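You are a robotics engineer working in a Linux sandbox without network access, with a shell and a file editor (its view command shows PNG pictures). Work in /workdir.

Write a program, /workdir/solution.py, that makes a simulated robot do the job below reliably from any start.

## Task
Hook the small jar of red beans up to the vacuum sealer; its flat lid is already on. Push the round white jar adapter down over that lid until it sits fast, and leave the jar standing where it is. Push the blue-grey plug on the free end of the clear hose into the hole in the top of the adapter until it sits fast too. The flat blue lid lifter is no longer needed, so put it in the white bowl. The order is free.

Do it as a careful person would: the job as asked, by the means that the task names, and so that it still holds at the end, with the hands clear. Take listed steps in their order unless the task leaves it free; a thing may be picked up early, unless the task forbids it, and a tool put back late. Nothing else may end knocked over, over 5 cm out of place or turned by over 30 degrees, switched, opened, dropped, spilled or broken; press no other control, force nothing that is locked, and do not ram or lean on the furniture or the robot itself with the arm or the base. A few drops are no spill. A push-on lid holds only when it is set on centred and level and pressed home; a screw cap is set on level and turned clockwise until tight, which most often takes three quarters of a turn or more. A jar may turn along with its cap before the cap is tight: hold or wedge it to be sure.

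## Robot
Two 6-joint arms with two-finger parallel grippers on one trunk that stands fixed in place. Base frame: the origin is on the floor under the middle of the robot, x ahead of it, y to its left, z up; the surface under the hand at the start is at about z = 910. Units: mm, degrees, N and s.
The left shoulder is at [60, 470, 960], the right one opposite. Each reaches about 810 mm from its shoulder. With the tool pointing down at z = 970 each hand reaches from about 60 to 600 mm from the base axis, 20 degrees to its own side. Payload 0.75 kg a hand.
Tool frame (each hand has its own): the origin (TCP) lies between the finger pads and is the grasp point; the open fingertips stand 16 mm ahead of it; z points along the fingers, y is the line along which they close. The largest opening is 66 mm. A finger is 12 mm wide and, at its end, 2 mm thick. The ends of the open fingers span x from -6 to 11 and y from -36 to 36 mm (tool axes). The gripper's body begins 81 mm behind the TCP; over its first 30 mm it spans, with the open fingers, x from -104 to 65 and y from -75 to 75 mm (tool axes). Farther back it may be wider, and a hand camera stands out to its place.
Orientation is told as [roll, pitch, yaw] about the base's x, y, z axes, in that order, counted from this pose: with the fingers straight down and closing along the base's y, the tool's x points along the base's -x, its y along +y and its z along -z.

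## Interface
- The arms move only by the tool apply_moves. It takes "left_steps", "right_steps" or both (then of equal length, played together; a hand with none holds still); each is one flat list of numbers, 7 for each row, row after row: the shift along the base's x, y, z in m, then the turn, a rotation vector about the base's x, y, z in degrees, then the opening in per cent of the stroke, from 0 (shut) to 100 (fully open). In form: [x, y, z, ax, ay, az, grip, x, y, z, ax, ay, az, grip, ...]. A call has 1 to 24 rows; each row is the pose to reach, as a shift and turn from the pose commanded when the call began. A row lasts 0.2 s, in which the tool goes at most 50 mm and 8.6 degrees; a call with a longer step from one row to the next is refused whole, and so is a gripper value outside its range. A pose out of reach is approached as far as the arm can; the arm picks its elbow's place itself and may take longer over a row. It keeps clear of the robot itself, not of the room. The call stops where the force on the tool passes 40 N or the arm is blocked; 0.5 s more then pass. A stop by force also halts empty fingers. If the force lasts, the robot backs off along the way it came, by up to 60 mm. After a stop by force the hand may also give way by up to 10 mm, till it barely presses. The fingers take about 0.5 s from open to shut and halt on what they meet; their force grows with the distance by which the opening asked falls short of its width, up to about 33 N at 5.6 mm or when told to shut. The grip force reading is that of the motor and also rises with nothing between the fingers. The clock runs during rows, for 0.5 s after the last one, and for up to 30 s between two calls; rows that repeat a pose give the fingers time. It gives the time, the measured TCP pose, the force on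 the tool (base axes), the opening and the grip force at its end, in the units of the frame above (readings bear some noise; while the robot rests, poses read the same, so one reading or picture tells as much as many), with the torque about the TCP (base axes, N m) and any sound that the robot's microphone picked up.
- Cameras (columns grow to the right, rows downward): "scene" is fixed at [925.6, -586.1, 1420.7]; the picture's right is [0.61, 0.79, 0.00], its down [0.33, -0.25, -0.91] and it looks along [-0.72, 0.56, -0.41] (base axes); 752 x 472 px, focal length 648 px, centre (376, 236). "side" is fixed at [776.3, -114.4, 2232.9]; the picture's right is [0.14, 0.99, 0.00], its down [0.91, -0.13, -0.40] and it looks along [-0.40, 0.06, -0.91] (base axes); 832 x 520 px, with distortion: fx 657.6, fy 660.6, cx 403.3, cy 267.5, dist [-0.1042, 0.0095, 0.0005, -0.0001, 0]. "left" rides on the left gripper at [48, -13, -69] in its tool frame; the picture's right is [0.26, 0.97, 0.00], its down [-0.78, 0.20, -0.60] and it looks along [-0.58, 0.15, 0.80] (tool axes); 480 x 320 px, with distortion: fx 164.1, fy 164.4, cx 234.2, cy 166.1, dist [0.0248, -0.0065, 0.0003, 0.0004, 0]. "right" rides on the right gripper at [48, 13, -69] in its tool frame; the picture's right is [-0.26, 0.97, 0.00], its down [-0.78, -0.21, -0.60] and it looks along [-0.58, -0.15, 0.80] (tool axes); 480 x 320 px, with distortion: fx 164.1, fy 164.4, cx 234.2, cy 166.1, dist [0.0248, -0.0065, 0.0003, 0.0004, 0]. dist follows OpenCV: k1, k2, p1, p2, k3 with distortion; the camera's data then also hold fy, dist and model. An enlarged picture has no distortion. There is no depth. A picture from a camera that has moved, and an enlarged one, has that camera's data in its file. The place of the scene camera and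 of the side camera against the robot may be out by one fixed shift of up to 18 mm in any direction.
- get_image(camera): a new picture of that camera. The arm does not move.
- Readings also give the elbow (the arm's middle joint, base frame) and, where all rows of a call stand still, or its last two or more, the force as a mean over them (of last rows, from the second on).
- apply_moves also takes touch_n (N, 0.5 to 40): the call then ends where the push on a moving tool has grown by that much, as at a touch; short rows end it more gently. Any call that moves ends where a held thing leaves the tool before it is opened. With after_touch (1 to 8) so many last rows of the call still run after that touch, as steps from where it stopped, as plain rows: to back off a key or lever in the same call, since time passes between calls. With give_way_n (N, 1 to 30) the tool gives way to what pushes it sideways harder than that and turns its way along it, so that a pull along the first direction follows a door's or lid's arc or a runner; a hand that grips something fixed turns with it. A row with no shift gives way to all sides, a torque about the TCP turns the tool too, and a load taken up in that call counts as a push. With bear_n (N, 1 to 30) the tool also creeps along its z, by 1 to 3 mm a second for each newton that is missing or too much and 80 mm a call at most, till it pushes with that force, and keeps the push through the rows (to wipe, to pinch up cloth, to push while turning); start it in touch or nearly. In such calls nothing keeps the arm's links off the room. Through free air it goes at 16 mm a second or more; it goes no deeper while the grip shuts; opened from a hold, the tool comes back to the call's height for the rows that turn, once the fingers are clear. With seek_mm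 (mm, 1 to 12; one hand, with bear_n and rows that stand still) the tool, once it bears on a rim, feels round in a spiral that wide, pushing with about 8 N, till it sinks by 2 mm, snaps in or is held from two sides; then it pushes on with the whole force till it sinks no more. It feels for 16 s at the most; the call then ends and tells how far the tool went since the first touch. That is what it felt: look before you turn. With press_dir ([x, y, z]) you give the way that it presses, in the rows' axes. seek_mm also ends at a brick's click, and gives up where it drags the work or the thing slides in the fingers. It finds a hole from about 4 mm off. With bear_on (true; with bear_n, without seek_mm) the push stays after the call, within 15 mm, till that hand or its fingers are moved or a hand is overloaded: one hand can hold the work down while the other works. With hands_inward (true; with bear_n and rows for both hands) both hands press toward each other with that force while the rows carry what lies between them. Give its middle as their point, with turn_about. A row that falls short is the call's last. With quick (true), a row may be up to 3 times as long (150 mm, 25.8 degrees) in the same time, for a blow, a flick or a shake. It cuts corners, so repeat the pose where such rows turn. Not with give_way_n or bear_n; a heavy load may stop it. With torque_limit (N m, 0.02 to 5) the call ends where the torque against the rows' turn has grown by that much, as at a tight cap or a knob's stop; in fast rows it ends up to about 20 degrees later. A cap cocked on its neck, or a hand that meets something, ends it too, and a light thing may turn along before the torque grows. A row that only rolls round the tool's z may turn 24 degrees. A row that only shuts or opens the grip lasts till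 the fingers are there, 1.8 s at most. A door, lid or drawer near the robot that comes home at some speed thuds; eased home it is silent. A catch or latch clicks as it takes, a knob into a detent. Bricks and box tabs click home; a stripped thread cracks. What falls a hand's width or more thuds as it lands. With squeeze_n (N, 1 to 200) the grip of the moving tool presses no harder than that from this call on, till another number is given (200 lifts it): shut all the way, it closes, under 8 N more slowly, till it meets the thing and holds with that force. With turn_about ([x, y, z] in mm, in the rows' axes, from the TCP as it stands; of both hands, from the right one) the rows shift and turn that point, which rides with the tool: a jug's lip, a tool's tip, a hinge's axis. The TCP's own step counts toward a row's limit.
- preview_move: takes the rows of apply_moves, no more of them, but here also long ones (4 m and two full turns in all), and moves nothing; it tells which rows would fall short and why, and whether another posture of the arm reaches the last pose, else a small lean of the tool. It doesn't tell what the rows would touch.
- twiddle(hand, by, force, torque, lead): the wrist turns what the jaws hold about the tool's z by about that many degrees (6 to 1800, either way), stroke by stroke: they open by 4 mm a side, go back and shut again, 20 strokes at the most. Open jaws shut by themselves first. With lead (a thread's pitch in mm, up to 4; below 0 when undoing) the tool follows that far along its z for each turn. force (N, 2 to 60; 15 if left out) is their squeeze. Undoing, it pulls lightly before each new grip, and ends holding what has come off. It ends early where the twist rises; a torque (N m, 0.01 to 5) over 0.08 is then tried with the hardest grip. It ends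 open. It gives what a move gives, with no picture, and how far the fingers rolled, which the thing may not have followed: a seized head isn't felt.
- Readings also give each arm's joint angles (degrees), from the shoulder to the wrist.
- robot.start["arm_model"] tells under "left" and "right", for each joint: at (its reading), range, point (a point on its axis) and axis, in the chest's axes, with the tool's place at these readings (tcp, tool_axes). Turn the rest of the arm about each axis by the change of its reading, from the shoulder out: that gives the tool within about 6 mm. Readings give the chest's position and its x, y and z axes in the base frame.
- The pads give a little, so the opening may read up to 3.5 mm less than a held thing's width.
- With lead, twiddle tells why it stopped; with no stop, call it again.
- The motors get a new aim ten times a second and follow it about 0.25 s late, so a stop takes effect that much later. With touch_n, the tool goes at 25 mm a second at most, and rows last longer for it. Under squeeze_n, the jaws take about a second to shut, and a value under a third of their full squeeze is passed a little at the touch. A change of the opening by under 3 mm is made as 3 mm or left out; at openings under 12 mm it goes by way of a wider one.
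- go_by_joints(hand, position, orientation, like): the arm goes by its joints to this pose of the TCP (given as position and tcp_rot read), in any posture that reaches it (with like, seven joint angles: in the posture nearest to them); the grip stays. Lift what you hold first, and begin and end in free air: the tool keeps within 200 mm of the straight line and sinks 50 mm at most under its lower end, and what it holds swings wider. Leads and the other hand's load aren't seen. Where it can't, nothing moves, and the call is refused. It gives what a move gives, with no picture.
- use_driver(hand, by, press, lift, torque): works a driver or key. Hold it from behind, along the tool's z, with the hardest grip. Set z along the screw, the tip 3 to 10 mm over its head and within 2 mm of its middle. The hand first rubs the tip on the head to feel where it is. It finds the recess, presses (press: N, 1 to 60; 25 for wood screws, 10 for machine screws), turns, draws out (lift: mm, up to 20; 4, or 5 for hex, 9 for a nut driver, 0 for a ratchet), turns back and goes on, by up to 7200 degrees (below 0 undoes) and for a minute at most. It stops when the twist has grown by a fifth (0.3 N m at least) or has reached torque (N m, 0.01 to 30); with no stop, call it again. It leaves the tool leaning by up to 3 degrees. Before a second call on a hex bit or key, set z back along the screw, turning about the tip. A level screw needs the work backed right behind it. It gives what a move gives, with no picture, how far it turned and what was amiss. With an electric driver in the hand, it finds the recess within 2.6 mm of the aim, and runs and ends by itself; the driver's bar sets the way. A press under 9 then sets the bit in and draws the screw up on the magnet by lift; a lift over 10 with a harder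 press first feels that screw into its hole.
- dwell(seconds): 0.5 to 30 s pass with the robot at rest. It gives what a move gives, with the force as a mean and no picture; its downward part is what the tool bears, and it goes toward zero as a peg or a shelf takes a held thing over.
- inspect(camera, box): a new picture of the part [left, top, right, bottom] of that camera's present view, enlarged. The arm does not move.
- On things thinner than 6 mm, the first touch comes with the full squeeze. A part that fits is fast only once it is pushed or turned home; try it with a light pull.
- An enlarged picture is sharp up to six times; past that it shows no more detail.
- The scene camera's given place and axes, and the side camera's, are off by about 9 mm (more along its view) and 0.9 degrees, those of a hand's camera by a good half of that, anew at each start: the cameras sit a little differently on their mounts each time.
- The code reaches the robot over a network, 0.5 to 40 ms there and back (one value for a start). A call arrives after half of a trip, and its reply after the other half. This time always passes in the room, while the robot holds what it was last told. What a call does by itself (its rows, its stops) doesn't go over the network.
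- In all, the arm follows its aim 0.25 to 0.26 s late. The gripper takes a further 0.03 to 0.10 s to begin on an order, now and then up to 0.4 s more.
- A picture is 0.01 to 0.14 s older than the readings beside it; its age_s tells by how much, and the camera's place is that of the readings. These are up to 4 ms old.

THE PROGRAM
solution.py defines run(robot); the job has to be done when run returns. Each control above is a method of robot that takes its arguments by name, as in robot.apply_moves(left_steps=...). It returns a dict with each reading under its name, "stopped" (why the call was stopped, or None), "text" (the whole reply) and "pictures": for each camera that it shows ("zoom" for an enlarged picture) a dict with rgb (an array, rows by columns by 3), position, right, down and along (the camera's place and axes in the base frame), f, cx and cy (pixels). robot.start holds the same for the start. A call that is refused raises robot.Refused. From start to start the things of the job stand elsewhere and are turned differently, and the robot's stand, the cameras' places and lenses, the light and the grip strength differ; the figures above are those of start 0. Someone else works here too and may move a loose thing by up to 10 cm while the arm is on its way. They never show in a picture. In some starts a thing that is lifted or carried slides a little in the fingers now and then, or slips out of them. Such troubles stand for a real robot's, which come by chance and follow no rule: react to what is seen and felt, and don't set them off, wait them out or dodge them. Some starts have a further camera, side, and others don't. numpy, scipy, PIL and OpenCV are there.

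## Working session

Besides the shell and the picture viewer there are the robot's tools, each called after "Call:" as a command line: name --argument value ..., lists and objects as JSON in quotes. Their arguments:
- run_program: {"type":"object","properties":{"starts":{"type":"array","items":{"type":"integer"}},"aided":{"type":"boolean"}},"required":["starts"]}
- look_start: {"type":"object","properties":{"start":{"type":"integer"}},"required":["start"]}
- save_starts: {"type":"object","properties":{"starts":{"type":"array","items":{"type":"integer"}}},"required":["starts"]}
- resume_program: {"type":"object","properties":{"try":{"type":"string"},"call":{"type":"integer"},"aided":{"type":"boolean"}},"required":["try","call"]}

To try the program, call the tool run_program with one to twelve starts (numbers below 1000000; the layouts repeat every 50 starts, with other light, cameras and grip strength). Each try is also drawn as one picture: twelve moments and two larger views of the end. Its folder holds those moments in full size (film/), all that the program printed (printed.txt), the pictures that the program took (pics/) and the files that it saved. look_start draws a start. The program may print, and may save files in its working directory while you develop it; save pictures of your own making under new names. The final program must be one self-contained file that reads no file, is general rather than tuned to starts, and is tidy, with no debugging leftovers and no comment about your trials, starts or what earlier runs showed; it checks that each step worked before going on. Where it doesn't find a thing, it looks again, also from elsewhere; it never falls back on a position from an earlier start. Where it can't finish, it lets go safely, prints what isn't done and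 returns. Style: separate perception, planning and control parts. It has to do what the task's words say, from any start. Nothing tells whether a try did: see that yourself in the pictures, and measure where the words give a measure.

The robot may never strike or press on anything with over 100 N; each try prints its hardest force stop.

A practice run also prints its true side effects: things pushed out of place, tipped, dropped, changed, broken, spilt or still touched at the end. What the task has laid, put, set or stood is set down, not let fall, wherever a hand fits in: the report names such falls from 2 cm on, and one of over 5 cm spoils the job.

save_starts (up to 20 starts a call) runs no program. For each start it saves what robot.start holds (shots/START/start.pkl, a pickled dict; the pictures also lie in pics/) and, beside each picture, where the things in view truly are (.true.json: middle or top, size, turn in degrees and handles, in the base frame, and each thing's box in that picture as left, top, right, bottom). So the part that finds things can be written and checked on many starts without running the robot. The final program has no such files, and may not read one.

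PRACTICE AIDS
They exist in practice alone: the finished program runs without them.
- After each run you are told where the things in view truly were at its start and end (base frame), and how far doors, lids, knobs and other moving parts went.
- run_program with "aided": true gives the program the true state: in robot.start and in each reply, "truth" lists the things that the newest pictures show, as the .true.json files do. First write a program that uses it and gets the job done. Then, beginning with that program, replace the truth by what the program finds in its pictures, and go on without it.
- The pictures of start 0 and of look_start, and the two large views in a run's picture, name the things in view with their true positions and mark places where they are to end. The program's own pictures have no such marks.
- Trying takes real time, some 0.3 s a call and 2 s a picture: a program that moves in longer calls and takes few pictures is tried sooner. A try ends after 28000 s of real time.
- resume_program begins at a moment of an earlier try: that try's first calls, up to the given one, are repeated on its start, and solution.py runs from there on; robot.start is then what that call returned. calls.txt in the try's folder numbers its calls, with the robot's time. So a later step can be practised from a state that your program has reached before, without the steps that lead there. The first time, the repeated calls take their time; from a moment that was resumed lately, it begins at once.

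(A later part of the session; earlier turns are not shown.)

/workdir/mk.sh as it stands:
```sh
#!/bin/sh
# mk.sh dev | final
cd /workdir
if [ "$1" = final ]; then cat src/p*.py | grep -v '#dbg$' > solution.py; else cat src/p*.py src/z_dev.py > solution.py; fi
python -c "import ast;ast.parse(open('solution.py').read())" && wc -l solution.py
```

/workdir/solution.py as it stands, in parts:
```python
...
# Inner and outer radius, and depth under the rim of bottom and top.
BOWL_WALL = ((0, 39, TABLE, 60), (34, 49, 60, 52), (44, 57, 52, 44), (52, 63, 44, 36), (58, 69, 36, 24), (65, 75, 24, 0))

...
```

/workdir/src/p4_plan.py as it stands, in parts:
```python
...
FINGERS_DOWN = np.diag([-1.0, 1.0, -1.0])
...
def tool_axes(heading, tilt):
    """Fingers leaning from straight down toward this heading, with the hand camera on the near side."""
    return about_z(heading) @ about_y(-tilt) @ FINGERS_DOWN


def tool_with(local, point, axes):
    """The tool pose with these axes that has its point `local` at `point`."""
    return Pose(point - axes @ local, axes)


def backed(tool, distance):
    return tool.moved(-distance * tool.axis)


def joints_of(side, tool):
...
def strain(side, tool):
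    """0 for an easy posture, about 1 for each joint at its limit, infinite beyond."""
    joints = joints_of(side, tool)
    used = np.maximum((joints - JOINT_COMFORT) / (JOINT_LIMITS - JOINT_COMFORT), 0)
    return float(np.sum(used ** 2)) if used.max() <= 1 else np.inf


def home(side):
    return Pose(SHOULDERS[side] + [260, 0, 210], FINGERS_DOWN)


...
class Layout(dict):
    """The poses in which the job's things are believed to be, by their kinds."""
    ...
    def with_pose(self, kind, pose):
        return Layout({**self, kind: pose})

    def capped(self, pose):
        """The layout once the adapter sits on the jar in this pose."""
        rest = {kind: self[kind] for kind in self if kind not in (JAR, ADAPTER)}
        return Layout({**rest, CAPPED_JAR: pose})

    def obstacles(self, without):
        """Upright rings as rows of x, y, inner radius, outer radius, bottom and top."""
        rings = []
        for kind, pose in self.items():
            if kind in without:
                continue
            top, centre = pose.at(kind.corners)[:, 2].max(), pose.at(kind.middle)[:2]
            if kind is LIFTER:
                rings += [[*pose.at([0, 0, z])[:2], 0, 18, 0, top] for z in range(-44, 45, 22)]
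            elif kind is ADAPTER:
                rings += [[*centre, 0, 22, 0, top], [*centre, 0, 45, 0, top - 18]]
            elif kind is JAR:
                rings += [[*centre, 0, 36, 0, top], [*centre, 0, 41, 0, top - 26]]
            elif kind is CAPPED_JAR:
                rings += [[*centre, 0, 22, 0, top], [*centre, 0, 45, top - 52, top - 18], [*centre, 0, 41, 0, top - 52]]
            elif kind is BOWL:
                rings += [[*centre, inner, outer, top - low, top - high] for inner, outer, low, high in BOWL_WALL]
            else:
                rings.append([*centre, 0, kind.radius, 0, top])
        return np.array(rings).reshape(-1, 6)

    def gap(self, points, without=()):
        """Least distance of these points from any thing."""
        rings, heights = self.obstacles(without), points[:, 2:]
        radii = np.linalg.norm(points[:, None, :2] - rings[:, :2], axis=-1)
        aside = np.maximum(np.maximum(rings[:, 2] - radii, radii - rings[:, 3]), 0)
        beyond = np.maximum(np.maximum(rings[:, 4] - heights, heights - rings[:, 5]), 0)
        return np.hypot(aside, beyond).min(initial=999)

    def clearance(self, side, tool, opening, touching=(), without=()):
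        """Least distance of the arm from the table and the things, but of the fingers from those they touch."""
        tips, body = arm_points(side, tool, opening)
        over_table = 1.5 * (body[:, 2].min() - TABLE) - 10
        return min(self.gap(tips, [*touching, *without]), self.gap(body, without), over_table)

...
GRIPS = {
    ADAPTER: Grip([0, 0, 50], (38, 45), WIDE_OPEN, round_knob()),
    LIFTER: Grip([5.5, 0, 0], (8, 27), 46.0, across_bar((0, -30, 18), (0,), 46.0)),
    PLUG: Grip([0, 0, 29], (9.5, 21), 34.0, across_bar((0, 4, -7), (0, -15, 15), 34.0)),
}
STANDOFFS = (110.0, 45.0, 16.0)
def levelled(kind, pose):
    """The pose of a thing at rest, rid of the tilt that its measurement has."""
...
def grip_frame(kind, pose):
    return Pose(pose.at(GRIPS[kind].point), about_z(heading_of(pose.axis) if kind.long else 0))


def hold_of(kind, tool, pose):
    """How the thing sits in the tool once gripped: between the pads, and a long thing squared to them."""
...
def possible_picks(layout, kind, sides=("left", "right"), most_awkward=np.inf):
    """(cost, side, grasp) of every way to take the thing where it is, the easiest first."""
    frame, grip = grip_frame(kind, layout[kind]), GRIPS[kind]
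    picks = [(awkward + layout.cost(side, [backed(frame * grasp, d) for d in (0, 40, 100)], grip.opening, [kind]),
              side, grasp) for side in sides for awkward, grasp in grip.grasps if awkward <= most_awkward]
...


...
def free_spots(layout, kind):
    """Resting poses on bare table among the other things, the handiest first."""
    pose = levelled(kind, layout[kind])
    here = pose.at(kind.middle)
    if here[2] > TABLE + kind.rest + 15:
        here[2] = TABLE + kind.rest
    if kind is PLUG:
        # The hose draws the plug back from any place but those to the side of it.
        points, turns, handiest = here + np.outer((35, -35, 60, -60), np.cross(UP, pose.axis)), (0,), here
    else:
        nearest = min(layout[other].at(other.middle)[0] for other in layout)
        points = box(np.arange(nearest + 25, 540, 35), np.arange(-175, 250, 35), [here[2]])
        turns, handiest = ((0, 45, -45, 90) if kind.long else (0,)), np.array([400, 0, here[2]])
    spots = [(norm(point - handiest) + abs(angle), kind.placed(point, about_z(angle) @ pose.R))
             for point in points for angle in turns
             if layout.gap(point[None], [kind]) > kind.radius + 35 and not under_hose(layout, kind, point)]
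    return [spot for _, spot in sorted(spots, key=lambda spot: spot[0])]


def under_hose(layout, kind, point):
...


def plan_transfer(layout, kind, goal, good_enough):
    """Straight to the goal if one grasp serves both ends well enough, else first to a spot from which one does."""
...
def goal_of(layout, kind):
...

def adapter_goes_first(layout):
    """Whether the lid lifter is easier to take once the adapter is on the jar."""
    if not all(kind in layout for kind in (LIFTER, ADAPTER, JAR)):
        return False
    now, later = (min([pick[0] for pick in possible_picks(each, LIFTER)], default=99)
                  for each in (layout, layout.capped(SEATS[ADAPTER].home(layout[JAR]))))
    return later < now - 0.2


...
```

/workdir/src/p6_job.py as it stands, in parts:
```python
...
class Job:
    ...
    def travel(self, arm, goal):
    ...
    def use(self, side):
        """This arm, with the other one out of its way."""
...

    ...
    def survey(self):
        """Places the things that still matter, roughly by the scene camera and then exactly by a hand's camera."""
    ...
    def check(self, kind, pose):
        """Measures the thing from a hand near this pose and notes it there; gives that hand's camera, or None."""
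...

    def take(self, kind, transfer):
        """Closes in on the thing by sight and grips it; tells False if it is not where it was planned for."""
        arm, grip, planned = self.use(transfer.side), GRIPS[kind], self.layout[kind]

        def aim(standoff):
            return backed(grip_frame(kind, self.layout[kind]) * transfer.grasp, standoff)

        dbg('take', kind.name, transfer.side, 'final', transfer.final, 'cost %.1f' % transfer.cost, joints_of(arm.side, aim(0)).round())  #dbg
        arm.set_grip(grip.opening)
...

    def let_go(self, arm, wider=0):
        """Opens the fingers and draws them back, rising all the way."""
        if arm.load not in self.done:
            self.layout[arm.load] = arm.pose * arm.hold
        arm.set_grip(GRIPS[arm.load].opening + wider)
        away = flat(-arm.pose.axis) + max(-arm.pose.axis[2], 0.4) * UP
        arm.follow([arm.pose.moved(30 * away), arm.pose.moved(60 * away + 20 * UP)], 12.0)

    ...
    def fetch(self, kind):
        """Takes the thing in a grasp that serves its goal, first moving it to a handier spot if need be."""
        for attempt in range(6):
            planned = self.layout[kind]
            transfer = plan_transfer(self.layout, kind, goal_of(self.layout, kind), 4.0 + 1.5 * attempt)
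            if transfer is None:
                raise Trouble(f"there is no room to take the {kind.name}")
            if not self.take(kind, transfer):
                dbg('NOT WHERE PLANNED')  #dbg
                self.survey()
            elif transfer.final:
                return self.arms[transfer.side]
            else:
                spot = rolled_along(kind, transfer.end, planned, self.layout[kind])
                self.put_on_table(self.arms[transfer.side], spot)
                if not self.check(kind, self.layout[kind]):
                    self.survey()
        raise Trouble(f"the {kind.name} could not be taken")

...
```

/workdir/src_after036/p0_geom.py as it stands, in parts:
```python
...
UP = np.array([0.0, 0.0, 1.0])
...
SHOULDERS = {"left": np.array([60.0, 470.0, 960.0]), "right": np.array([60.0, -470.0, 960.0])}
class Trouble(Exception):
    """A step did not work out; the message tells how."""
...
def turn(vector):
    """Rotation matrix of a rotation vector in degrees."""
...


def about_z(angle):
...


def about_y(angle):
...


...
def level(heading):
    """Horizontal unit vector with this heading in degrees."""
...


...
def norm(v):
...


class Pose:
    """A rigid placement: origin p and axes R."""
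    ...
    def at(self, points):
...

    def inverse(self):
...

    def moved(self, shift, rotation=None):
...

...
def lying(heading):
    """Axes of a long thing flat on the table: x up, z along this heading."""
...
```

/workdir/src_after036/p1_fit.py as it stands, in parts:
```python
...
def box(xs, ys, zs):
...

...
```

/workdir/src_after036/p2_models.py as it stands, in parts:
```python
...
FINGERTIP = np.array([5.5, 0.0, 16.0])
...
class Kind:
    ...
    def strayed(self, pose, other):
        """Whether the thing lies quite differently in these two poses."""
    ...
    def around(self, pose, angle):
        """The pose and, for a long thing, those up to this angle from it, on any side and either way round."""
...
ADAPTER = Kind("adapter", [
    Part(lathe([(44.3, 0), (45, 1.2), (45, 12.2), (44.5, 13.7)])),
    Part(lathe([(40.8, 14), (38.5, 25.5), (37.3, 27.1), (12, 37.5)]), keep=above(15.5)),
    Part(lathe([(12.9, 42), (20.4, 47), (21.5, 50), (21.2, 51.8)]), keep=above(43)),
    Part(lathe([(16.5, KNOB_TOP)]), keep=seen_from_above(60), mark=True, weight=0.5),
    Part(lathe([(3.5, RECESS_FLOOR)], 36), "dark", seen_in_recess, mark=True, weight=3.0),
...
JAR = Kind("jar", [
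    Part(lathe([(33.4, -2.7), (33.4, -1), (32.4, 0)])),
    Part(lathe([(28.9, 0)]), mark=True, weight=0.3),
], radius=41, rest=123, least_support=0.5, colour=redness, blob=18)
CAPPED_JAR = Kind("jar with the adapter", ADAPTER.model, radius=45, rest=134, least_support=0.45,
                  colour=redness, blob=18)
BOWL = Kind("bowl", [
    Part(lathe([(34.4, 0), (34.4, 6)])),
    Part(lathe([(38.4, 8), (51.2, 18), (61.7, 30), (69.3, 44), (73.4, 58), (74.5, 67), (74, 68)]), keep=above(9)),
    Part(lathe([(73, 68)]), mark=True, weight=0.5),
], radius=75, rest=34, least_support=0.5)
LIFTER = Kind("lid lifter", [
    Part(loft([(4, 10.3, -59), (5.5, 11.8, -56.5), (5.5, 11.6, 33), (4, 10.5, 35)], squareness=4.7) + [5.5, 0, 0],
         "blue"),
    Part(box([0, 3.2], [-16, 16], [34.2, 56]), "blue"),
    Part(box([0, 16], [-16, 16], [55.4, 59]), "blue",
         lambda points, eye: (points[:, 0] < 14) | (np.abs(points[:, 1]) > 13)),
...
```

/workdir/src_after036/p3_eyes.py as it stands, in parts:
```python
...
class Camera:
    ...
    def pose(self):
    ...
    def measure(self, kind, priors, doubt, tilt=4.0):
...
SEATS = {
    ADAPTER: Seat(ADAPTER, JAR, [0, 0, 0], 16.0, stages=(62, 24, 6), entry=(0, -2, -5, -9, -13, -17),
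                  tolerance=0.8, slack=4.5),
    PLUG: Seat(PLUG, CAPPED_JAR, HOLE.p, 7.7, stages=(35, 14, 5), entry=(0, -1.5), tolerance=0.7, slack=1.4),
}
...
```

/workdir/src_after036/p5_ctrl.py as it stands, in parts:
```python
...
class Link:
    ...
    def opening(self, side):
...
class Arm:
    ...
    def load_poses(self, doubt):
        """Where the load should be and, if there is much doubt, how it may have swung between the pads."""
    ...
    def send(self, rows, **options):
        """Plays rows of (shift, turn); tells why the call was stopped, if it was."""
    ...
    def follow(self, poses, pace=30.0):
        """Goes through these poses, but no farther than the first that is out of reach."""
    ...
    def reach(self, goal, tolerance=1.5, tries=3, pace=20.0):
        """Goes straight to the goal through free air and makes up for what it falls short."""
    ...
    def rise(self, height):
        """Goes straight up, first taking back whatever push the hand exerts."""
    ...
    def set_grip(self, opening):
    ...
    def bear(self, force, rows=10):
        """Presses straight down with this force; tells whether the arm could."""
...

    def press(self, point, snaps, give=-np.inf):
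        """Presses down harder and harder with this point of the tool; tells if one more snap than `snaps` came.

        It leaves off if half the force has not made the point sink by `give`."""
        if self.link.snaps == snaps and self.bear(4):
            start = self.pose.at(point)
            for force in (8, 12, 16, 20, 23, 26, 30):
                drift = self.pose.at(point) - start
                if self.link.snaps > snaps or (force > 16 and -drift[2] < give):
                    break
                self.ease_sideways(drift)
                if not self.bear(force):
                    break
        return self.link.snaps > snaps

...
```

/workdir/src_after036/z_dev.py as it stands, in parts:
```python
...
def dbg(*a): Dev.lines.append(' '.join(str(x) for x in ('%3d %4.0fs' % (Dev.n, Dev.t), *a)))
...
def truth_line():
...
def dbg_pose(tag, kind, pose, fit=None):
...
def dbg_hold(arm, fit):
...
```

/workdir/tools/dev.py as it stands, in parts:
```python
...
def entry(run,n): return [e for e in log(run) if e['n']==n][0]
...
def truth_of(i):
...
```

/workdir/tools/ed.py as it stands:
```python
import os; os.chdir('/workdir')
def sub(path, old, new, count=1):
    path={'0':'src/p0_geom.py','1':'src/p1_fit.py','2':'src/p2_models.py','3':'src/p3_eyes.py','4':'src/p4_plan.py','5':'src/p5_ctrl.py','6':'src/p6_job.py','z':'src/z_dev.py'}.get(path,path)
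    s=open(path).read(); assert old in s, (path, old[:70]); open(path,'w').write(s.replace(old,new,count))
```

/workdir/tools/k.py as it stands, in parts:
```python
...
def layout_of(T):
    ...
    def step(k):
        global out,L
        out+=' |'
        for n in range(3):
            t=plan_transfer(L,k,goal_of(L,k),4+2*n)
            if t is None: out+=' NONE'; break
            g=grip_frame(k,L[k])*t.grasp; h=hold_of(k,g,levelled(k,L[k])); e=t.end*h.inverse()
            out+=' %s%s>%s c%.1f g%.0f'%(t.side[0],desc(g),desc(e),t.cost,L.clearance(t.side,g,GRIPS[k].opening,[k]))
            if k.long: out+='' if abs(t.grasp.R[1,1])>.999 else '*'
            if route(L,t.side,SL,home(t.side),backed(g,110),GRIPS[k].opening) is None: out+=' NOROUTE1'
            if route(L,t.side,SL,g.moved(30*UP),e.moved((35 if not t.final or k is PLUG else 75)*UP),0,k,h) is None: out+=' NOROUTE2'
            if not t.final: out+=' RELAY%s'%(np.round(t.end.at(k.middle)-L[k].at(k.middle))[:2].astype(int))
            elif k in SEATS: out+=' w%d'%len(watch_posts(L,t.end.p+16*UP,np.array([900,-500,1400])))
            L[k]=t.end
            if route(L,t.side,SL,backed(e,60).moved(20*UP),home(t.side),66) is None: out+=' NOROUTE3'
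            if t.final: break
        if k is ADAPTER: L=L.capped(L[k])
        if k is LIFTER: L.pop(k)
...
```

```bash
cd /workdir && sed -i 's/BOWL_WALL = ((0, 39, TABLE, 60),/BOWL_WALL = ((0, 39, np.inf, 60),/' src/p4_plan.py && cat > tools/k4.py <<'EOF'
__n=__name__; __name__='x'
exec(open('/workdir/tools/k.py').read())
BAR=box([0,11],[-12,0,12],np.linspace(-59,59,13))
def case(seed):
    rng=np.random.default_rng(seed); i=seed%50
    T=truth_of(i); T.setdefault('grey hose plug',{'centre':[442,339,916]}); L=layout_of(T)
    while True:
        p=L[LIFTER].moved(rng.uniform(50,100)*level(rng.uniform(0,360)))
        if p.p[0]>T['grey hose plug']['centre'][0]-185 and L.gap(p.at(BAR),[LIFTER])>4: break
    L[LIFTER]=p
    for k in L: L[k]=L[k].moved(rng.normal(0,[3,3,2]))
    return L.capped(SEATS[ADAPTER].home(L[JAR]))
cases={s:case(s) for s in (22,24,38,53,119,169,195,203,217,224,245,253,273,295)}
cases[403]=Layout({BOWL:Pose([407,-236,910]),LIFTER:Pose([371,-164,910],lying(10)),CAPPED_JAR:Pose([424,199,1018])})
cases[419]=Layout({BOWL:Pose([474,-261,910]),LIFTER:Pose([548,-183,910],lying(180)),CAPPED_JAR:Pose([393,192,1018])})
def bar(offsets,skews,opening,leans,rolls):
    out=[]
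    for heading,skew,lean,roll,offset in itertools.product((0,180),skews,leans,rolls,offsets):
        axes=about_z(skew)@turn([roll,0,0])@tool_axes(heading,lean)
        lowest=(box([-5,5],[-opening/2,opening/2],[0])@axes.T)[:,2].min()
        out.append(((heading,skew,lean,roll,offset),tool_with(FINGERTIP,np.array([offset,0,max(-lowest-5.5,-4.5)]),axes)))
    return out
def best(L,G,op,touch=[LIFTER]):
    f=grip_frame(LIFTER,L[LIFTER]); b=(-1,None)
    for s in SHOULDERS:
        for d,g in G:
            ts=[backed(f*g,x) for x in (0,40,100)]
            if all(strain(s,t)<np.inf for t in ts):
                r=min(L.clearance(s,t,op,touch) for t in ts)
                if r>b[0]: b=(r,(s[0],d))
    return b
R=range(-30,51,10)
drag=[((h,t,o),tool_with(FINGERTIP,np.array([o,0,5.5]),about_z(h)@about_y(-t)@about_z(r)@FINGERS_DOWN)) for h in range(0,360,20) for t in (0,15,30,45) for r in (0,45,-45) for o in (-48,0,28,46)]
if __n=='__main__':
  for s,L in cases.items():
    e=best(L,bar((0,-30,18,-48,28),(0,20,-20,35,-35),38,R,(0,12,-12)),38)
    print(s,'now %.0f'%best(L,bar((0,-30,18),(0,),46,R,(0,12,-12)),46)[0],'ends %.0f'%best(L,bar((-48,28),(0,),46,R,(0,12,-12)),46)[0],
      'ends38 %.0f'%best(L,bar((-48,28),(0,),38,R,(0,12,-12)),38)[0],'skew20 %.0f'%best(L,bar((0,-48,28),(0,20,-20),38,R,(0,12,-12)),38)[0],'skew35 %.0f'%e[0],e[1],'drag %.0f %s'%best(L,drag,0),flush=True)
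EOF
timeout 560 python tools/k4.py
```

```text
22 now 0 ends 7 ends38 7 skew20 54 skew35 62 ('r', (0, 35, -20, -12, -48)) drag 74 ('r', (280, 30, -48))
24 now 8 ends 14 ends38 15 skew20 22 skew35 26 ('l', (0, 20, -30, 0, 18)) drag 36 ('r', (60, 45, 28))
38 now 2 ends 18 ends38 18 skew20 23 skew35 28 ('l', (180, 35, -30, 12, -48)) drag 42 ('r', (260, 45, -48))
53 now 0 ends 7 ends38 10 skew20 15 skew35 21 ('r', (180, -35, -30, 0, -48)) drag 34 ('l', (280, 45, 46))
119 now 0 ends 0 ends38 0 skew20 4 skew35 12 ('r', (180, -35, 50, 0, 28)) drag 25 ('r', (120, 45, 46))
169 now 0 ends 0 ends38 2 skew20 10 skew35 15 ('r', (180, -35, 40, 12, -48)) drag 32 ('r', (120, 45, 46))
195 now 0 ends 3 ends38 6 skew20 10 skew35 14 ('r', (0, 35, 40, 12, -48)) drag 23 ('l', (40, 45, -48))
203 now 7 ends 11 ends38 13 skew20 15 skew35 22 ('r', (0, 35, 0, -12, 0)) drag 30 ('l', (300, 45, 0))
217 now 43 ends 59 ends38 59 skew20 68 skew35 68 ('l', (0, 20, 30, 0, -48)) drag 66 ('l', (20, 30, -48))
224 now 7 ends 13 ends38 16 skew20 19 skew35 23 ('r', (0, 35, 40, 12, -48)) drag 42 ('r', (80, 45, 46))
245 now 0 ends 1 ends38 4 skew20 9 skew35 14 ('r', (0, 35, 50, 12, -48)) drag 19 ('r', (80, 45, 46))
253 now 9 ends 18 ends38 21 skew20 29 skew35 37 ('r', (180, -35, -30, 12, -48)) drag 41 ('l', (300, 45, -48))
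273 now 0 ends 2 ends38 5 skew20 13 skew35 19 ('l', (0, -35, -30, -12, 28)) drag 33 ('l', (160, 45, 46))
295 now 12 ends 19 ends38 22 skew20 26 skew35 30 ('r', (0, 35, 40, 12, -48)) drag 38 ('r', (40, 45, -48))
403 now 5 ends 16 ends38 18 skew20 28 skew35 35 ('r', (180, -35, -30, 12, -48)) drag 35 ('r', (320, 45, -48))
419 now 1 ends 3 ends38 3 skew20 8 skew35 8 ('r', (180, -20, 40, 12, -48)) drag 12 ('r', (160, 30, -48))
```

```bash
cd /workdir && python - <<'EOF'
exec(open('/workdir/tools/ed.py').read())
sub('4', '''def adapter_goes_first(layout):
    """Whether the lid lifter is easier to take once the adapter is on the jar."""
    if not all(kind in layout for kind in (LIFTER, ADAPTER, JAR)):
        return False
    now, later = (min([pick[0] for pick in possible_picks(each, LIFTER)], default=99)
                  for each in (layout, layout.capped(SEATS[ADAPTER].home(layout[JAR]))))
    return later < now - 0.2
''', '''# ------------------------------------------- planning: a hemmed-in lid lifter

LIFTER_BAR = box([0, 11], [-12, 0, 12], np.linspace(-59, 59, 9))
TOUCHES = [tool_with(FINGERTIP, np.array([offset, 0, 16]), tool_axes(heading, tilt) @ about_z(roll))
           for offset in (-46, -10, 26) for heading in range(0, 360, 20)
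           for tilt in (0, 15, 30, 45) for roll in (0, 50, -50)]


def room_along(layout, shift):
    """Least distance of the lid lifter from the other things on the way of this shift."""
    points = layout[LIFTER].at(LIFTER_BAR)
    return min(layout.gap(points + share * shift, [LIFTER]) for share in np.linspace(0, 1, 5))


def lifter_cost(layout, most_awkward=np.inf):
    """How hard it is to grip the lid lifter where it lies and to lift it."""
    easiest = min([pick[0] for pick in possible_picks(layout, LIFTER, most_awkward=most_awkward)], default=99)
    return easiest + 15 * (room_along(layout, 50 * UP) < 6)


def adapter_goes_first(layout):
    """Whether the lid lifter is easier to take once the adapter is on the jar."""
    if not all(kind in layout for kind in (LIFTER, ADAPTER, JAR)):
        return False
    return lifter_cost(layout.capped(SEATS[ADAPTER].home(layout[JAR]))) < lifter_cost(layout) - 0.2


def plan_slide(layout):
    """(side, touch, shift) by which shut fingertips draw the lid lifter into the open; None if that gains nothing."""
    best, least = None, lifter_cost(layout)
    if least < 6:
        return None
    frame, room = grip_frame(LIFTER, layout[LIFTER]), min(room_along(layout, 0) - 1, 8)
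    touches = sorted(((layout.cost(side, [frame * touch, backed(frame * touch, 100)], 0, [LIFTER]), side, touch)
                      for side in SHOULDERS for touch in TOUCHES), key=lambda entry: entry[0])[:30]
    for shift in (length * level(heading) for length in (35, 70) for heading in range(0, 360, 20)):
        end = layout[LIFTER].moved(shift)
        if end.p[0] < layout.front() or under_hose(layout, LIFTER, end.p) or room_along(layout, shift) < room:
            continue
        onward = lifter_cost(layout.with_pose(LIFTER, end), 0.4) + norm(shift) / 100
        for touch_cost, side, touch in touches:
            if touch_cost + onward < least:
                cost = onward + max(touch_cost, layout.cost(side, [(frame * touch).moved(shift)], 0, [LIFTER]))
                if cost < least:
                    best, least = (side, touch, shift), cost
    return best
''')
sub('4', '''        nearest = min(layout[other].at(other.middle)[0] for other in layout)
        points = box(np.arange(nearest + 25, 540, 35)''', '''        points = box(np.arange(layout.front() + 25, 540, 35)''')
sub('4', '''    def obstacles(self, without):''', '''    def front(self):
        """The least x at which the table is known to bear a thing."""
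        return min(pose.at(kind.middle)[0] for kind, pose in self.items())

    def obstacles(self, without):''')
sub('5', '''    def press(self, point, snaps, give=-np.inf):''', '''    def drag(self, shift):
        """Bears lightly on what lies under the fingertips and draws it along by this shift."""
        if self.bear(3):
            self.send([(share * shift, np.zeros(3)) for share in np.linspace(0, 1, 14)], bear_n=3, press_dir=[0, 0, -1])
        dbg('dragged', shift, self.pose.p, self.link.readings[self.side + '_ft_force'], truth_line())  #dbg

    def press(self, point, snaps, give=-np.inf):''')
src = open('/workdir/src/p6_job.py').read()
a = src.index('    def take(self, kind, transfer):'); b = src.index('    def let_go(')
src = src[:a] + '''    def close_in(self, arm, kind, grasp):
        """Nears the thing by sight; gives the tool's pose for this grasp, or None if it is not where planned for."""
        planned = self.layout[kind]

        def aim(standoff):
            return backed(grip_frame(kind, self.layout[kind]) * grasp, standoff)

        self.travel(arm, aim(STANDOFFS[0]))
        for standoff, doubt in zip(STANDOFFS, (30, 10, 5)):
            for _ in range(3):
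                arm.reach(aim(standoff), 1.0 + standoff / 15)
                fit = self.cameras[arm.side].measure(kind, kind.around(self.layout[kind], 12 * (doubt > 20)), doubt)
                if fit is None or kind.strayed(planned, fit.pose):
                    arm.follow([backed(arm.pose, STANDOFFS[0] - standoff)])
                    return None
                self.layout[kind] = levelled(kind, fit.pose)
                dbg_pose('standoff %d' % standoff, kind, fit.pose, fit)  #dbg
                if norm(arm.pose.p - aim(standoff).p) < 1.0 + standoff / 5:
                    break
        self.handled.add(kind)
        return aim(0)

    def take(self, kind, transfer):
        """Grips the thing and lifts it; tells False if it is not where it was planned for."""
        arm, grip = self.use(transfer.side), GRIPS[kind]
        dbg('take', kind.name, transfer.side, 'final', transfer.final, 'cost %.1f' % transfer.cost, joints_of(arm.side, grip_frame(kind, self.layout[kind]) * transfer.grasp).round())  #dbg
        arm.set_grip(grip.opening)
        tool = self.close_in(arm, kind, transfer.grasp)
        if tool is None:
            return False
        if kind.long:
            arm.reach(tool.moved(5 * UP), 1.5, tries=2, pace=6.0)
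            arm.set_grip(grip.widths[1] + 2)
            arm.bear(2, rows=6)
        else:
            arm.reach(tool, 1.2, tries=2, pace=6.0)
        dbg('miss', arm.pose.inverse().at(tool.p))  #dbg
        arm.set_grip(0)
        dbg('width', self.link.opening(arm.side))  #dbg
        if not grip.widths[0] < self.link.opening(arm.side) < grip.widths[1]:
            arm.set_grip(grip.opening)
            arm.follow([backed(tool, STANDOFFS[0])])
            raise Trouble(f"the fingers missed the {kind.name}")
        arm.load, arm.hold, arm.taken_at = kind, hold_of(kind, arm.pose, self.layout[kind]), arm.pose
        arm.rise(30)
        return True

    def slide_lifter(self, side, touch, shift):
        """Draws the lid lifter along the table and looks where it has come to lie."""
        arm = self.use(side)
        dbg('slide', side, shift, joints_of(side, grip_frame(LIFTER, self.layout[LIFTER]) * touch).round())  #dbg
        arm.set_grip(0)
        if tool := self.close_in(arm, LIFTER, touch):
            arm.reach(tool, 1.5, tries=2, pace=6.0)
            arm.drag(shift)
            arm.rise(30)
            self.layout[LIFTER] = self.layout[LIFTER].moved(shift)
        if not self.check(LIFTER, self.layout[LIFTER]):
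            self.survey()

    def review_hold(self, arm):
        """Measures anew how the load sits in the fingers; a large change needs a clear fit."""
        fit = self.cameras[arm.side].measure(arm.load, arm.load_poses(10), 10)
        dbg_hold(arm, fit)  #dbg
        if fit:
            hold, point = hold_of(arm.load, arm.pose, fit.pose), GRIPS[arm.load].point
            if fit.support > 0.7 or norm(hold.at(point) - arm.hold.at(point)) < 8:
                arm.hold = hold

''' + src[b:]
open('/workdir/src/p6_job.py', 'w').write(src)
sub('6', '''        for attempt in range(6):
            planned = self.layout[kind]
''', '''        for attempt in range(6):
            for _ in range(2):
                if kind is LIFTER and (slide := plan_slide(self.layout)):
                    self.slide_lifter(*slide)
            planned = self.layout[kind]
''')
EOF
./mk.sh dev
cat > tools/k5.py <<'EOF'
__n2=__name__; __name__='x'
exec(open('/workdir/tools/k4.py').read().replace("if __n=='__main__'","if 0"))
def show(s,L):
    t0=time.time(); out='%s c%.1f'%(s,lifter_cost(L))
    for _ in range(3):
        p=plan_slide(L)
        if not p: break
        tool=grip_frame(LIFTER,L[LIFTER])*p[1]
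        out+=' -> %s %s g%.0f s%.1f'%(p[0][0],p[2][:2].astype(int),L.clearance(p[0],tool,0,[LIFTER]),strain(p[0],tool))
        L=L.with_pose(LIFTER,L[LIFTER].moved(p[2])); out+=' c%.1f'%lifter_cost(L)
    t=plan_transfer(L,LIFTER,goal_of(L,LIFTER),4)
    print(out,'|',t and '%.1f %s'%(t.cost,t.final),'%.0fs'%(time.time()-t0),flush=True)
if sys.argv[1]=='hard':
    for s in (14,23,52,170): cases[s]=case(s)
    for s,L in cases.items(): show(s,L)
else:
    out=[]
    for i in range(50):
        T=truth_of(i); T.setdefault('grey hose plug',{'centre':[442,339,916]}); L=layout_of(T)
        if adapter_goes_first(L): L=L.capped(SEATS[ADAPTER].home(L[JAR]))
        c=lifter_cost(L); out.append(round(c,1))
        if c>5: show(i,L)
    print(sorted(out)[25:])
EOF
(timeout 550 python tools/k5.py hard > /tmp/a.txt 2>&1 & timeout 550 python tools/k5.py all > /tmp/b.txt 2>&1; wait); cat /tmp/a.txt /tmp/b.txt | sed 's/np.float64//g'
```

```text
2063 solution.py
22 c99.0 -> r [-12 -68] g47 s0.0 c1.4 | 2.7 True 3s
24 c10.6 -> r [ 12 -68] g41 s0.0 c0.9 | 3.2 True 5s
38 c99.0 -> r [ 65 -23] g56 s0.0 c1.3 | 4.5 False 12s
53 c99.0 -> r [12 68] g29 s0.0 c1.5 | 3.0 True 4s
119 c114.0 -> r [-53  44] g14 s0.0 c0.5 | 3.3 True 4s
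169 c99.0 -> r [-53  44] g27 s0.0 c0.5 | 2.6 True 4s
195 c99.0 -> r [-12 -68] g20 s0.0 c1.1 | 3.6 True 4s
203 c26.6 -> l [53 44] g31 s0.6 c0.4 | 2.6 True 3s
217 c17.5 -> r [12 68] g49 s0.0 c1.1 | 3.1 True 3s
224 c12.6 -> r [-35 -60] g43 s0.2 c0.4 | 3.9 True 4s
245 c114.0 -> r [ 12 -68] g17 s0.3 c3.0 | 5.2 True 8s
253 c24.2 -> r [12 68] g38 s0.0 c1.2 | 3.1 True 4s
273 c114.0 -> r [-17  30] g17 s0.0 c1.8 | 3.7 False 10s
295 c6.6 -> r [ 12 -68] g37 s0.0 c1.0 | 2.8 True 5s
403 c29.9 -> r [12 68] g31 s0.0 c1.5 | 2.9 True 3s
419 c114.0 -> r [-34  60] g16 s0.0 c2.6 | 2.6 False 9s
14 c15.0 -> r [17 30] g56 s0.0 c0.0 | 1.7 True 4s
23 c15.3 -> l [ 6 34] g65 s0.0 c0.0 | 2.9 True 5s
52 c15.0 -> l [26 22] g67 s0.0 c0.0 | 0.1 False 11s
170 c15.3 -> r [-32  11] g48 s0.0 c0.0 | 1.6 True 2s
[(0.0), (0.0), (0.0), (0.0), (0.0), (0.0), (0.0), (0.0), (0.0), (0.1), (0.1), (0.1), (0.2), (0.2), (0.4), (0.4), (0.5), (0.5), (0.6), (0.7), (0.7), (0.8), (1.2), (2.0), (2.6)]
```

```bash
cd /workdir && ls && wc -l src/*.py && cat mk.sh && cat src/z_dev.py
```

```text
exp
mk.sh
pics
runs
shots
solution.py
solution_final_038.py
src
src_after026
src_after036
start0
tools
view
  114 src/p0_geom.py
  296 src/p1_fit.py
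  173 src/p2_models.py
  213 src/p3_eyes.py
  505 src/p4_plan.py
  300 src/p5_ctrl.py
  401 src/p6_job.py
   61 src/z_dev.py
 2063 total
#!/bin/sh
# mk.sh dev | final
cd /workdir
if [ "$1" = final ]; then cat src/p*.py | grep -v '#dbg$' > solution.py; else cat src/p*.py src/z_dev.py > solution.py; fi
python -c "import ast;ast.parse(open('solution.py').read())" && wc -l solution.py


# ---- development tail
import pickle, time, traceback
np.set_printoptions(precision=1, suppress=True, linewidth=220)
NAMES = {CAPPED_JAR: 'jar sealer adapter', JAR: 'sealed bean jar', ADAPTER: 'jar sealer adapter', BOWL: 'used dish', LIFTER: 'lid lifter', PLUG: 'grey hose plug'}
class Dev:
    n = 0; shown = {}; truth = {}; log = []; fits = []; st = {}; t = 0; lines = []
class Proxy:
    def __init__(s, robot):
        s._r = robot; s.start = robot.start; s.Refused = robot.Refused; s._take(robot.start)
    def _take(s, r):
        for t in r.get('truth', []):
            if 'centre' in t: Dev.truth[t['name']] = t
        Dev.st.update({k: v for k, v in r.items() if k.startswith(('left_', 'right_'))}); Dev.t = r.get('time_s', Dev.t)
    def __getattr__(s, name):
        def call(**kw):
            r = getattr(s._r, name)(**kw); Dev.n += 1; s._take(r)
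            Dev.log.append(dict(n=Dev.n, name=name, tag='', kw=kw, r=r, st=dict(Dev.st), truth=dict(Dev.truth)))
            for l in r['text'].split('\n'):
                if l.startswith(('heard', 'stopped')) or 'out of reach' in l or 'leant' in l: dbg('>>', l[:200])
            return r
        return call
def dbg(*a): Dev.lines.append(' '.join(str(x) for x in ('%3d %4.0fs' % (Dev.n, Dev.t), *a)))
def keep_fit(cam, view, name, model, fit):
    Dev.fits.append(dict(n=Dev.n, cam=cam.name, kind=name, pose=(fit.pose.p, fit.pose.R), support=fit.support, seen=fit.seen,
                         view=(view.pose.p, view.pose.R), hidden=np.packbits(view.hidden), opening=Dev.st.get(cam.name + '_opening')))
def true_centre(kind):
    t = Dev.truth.get(NAMES[kind]); return None if t is None else np.array(t['centre']) + [0, 0, 62 * (kind is JAR)]
def truth_line():
    out = []
    for k in (JAR, ADAPTER, PLUG, LIFTER, BOWL):
        if NAMES[k] in Dev.truth:
            s = '%s%s t%s' % (k.name[:2], np.array(Dev.truth[NAMES[k]]['centre']).astype(int), Dev.truth[NAMES[k]].get('tilt'))
            if Dev.shown.get(k) != s: out.append(s); Dev.shown[k] = s
    return ' '.join(out)
def dbg_pose(tag, kind, pose, fit=None):
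    c = true_centre(kind)
    dbg(tag, kind.name, pose.at(kind.middle), 'err', None if c is None else pose.at(kind.middle) - c,
        ('head %.0f pitch %.0f roll %.0f' % (heading_of(pose.axis), 90 - angle_between(pose.axis, UP), heading_of(lying(heading_of(pose.axis)).T @ pose.R[:, 0])) if kind.long else 'tilt %.1f' % angle_between(pose.axis, UP)),
        '' if fit is None else 'sup %.2f seen %.2f' % (fit.support, fit.seen))
def dbg_report(w, r):
    f = [x for x in Dev.fits[-2:] if x['cam'] == w.camera.name]
    dbg('      ', w.camera.name, None if r is None else '%s ax %s sd %s over %s' % (r.pose.p, np.degrees(r.pose.axis[:2]), np.sqrt(np.diag(r.spread))[:3], w.overshoot), ' '.join('%s %.2f/%.2f' % (x['kind'][:7], x['support'], x['seen']) for x in f))
def dbg_gap(g, gap):
    a, b = true_centre(g.seat.kind), true_centre(g.seat.base)
    dbg('   GAP', gap.p, 'ax', np.degrees(gap.axis[:2]), 'true', None if a is None or b is None else a - b - gap.R @ g.seat.kind.middle + g.seat.base.middle - g.seat.frame.p,
        'tilt', Dev.truth.get(NAMES[g.seat.kind], {}).get('tilt'), 'F', Dev.st['left_ft_force'], 'op', Dev.st['left_opening'])
def dbg_hold(arm, fit):
    g = GRIPS[arm.load].point; h = fit and arm.pose.inverse() * fit.pose
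    dbg('hold', arm.load.name, arm.hold.at(g), fit and 'moved %s turned %s sup %.2f seen %.2f' % (h.at(g) - arm.hold.at(g), turn_vector(h.R @ arm.hold.R.T), fit.support, fit.seen))
def dbg_look(job, tag):
    if Dev.truth: job.link.call('get_image', camera='side' if 'side' in job.cameras else 'scene'); dbg(tag, truth_line())
_run = run
def run(robot):
    t0 = time.process_time()
    try: _run(Proxy(robot))
    except Exception: Dev.lines.append(traceback.format_exc()); print(traceback.format_exc()[-600:])
    finally:
        dbg('END cpu %.0f' % (time.process_time() - t0)); print(Dev.lines[-1])
        open('dbg.txt', 'w').write('\n'.join(Dev.lines) + '\n'); pickle.dump(Dev.log, open('log.pkl', 'wb')); pickle.dump(Dev.fits, open('fits.pkl', 'wb'))
```

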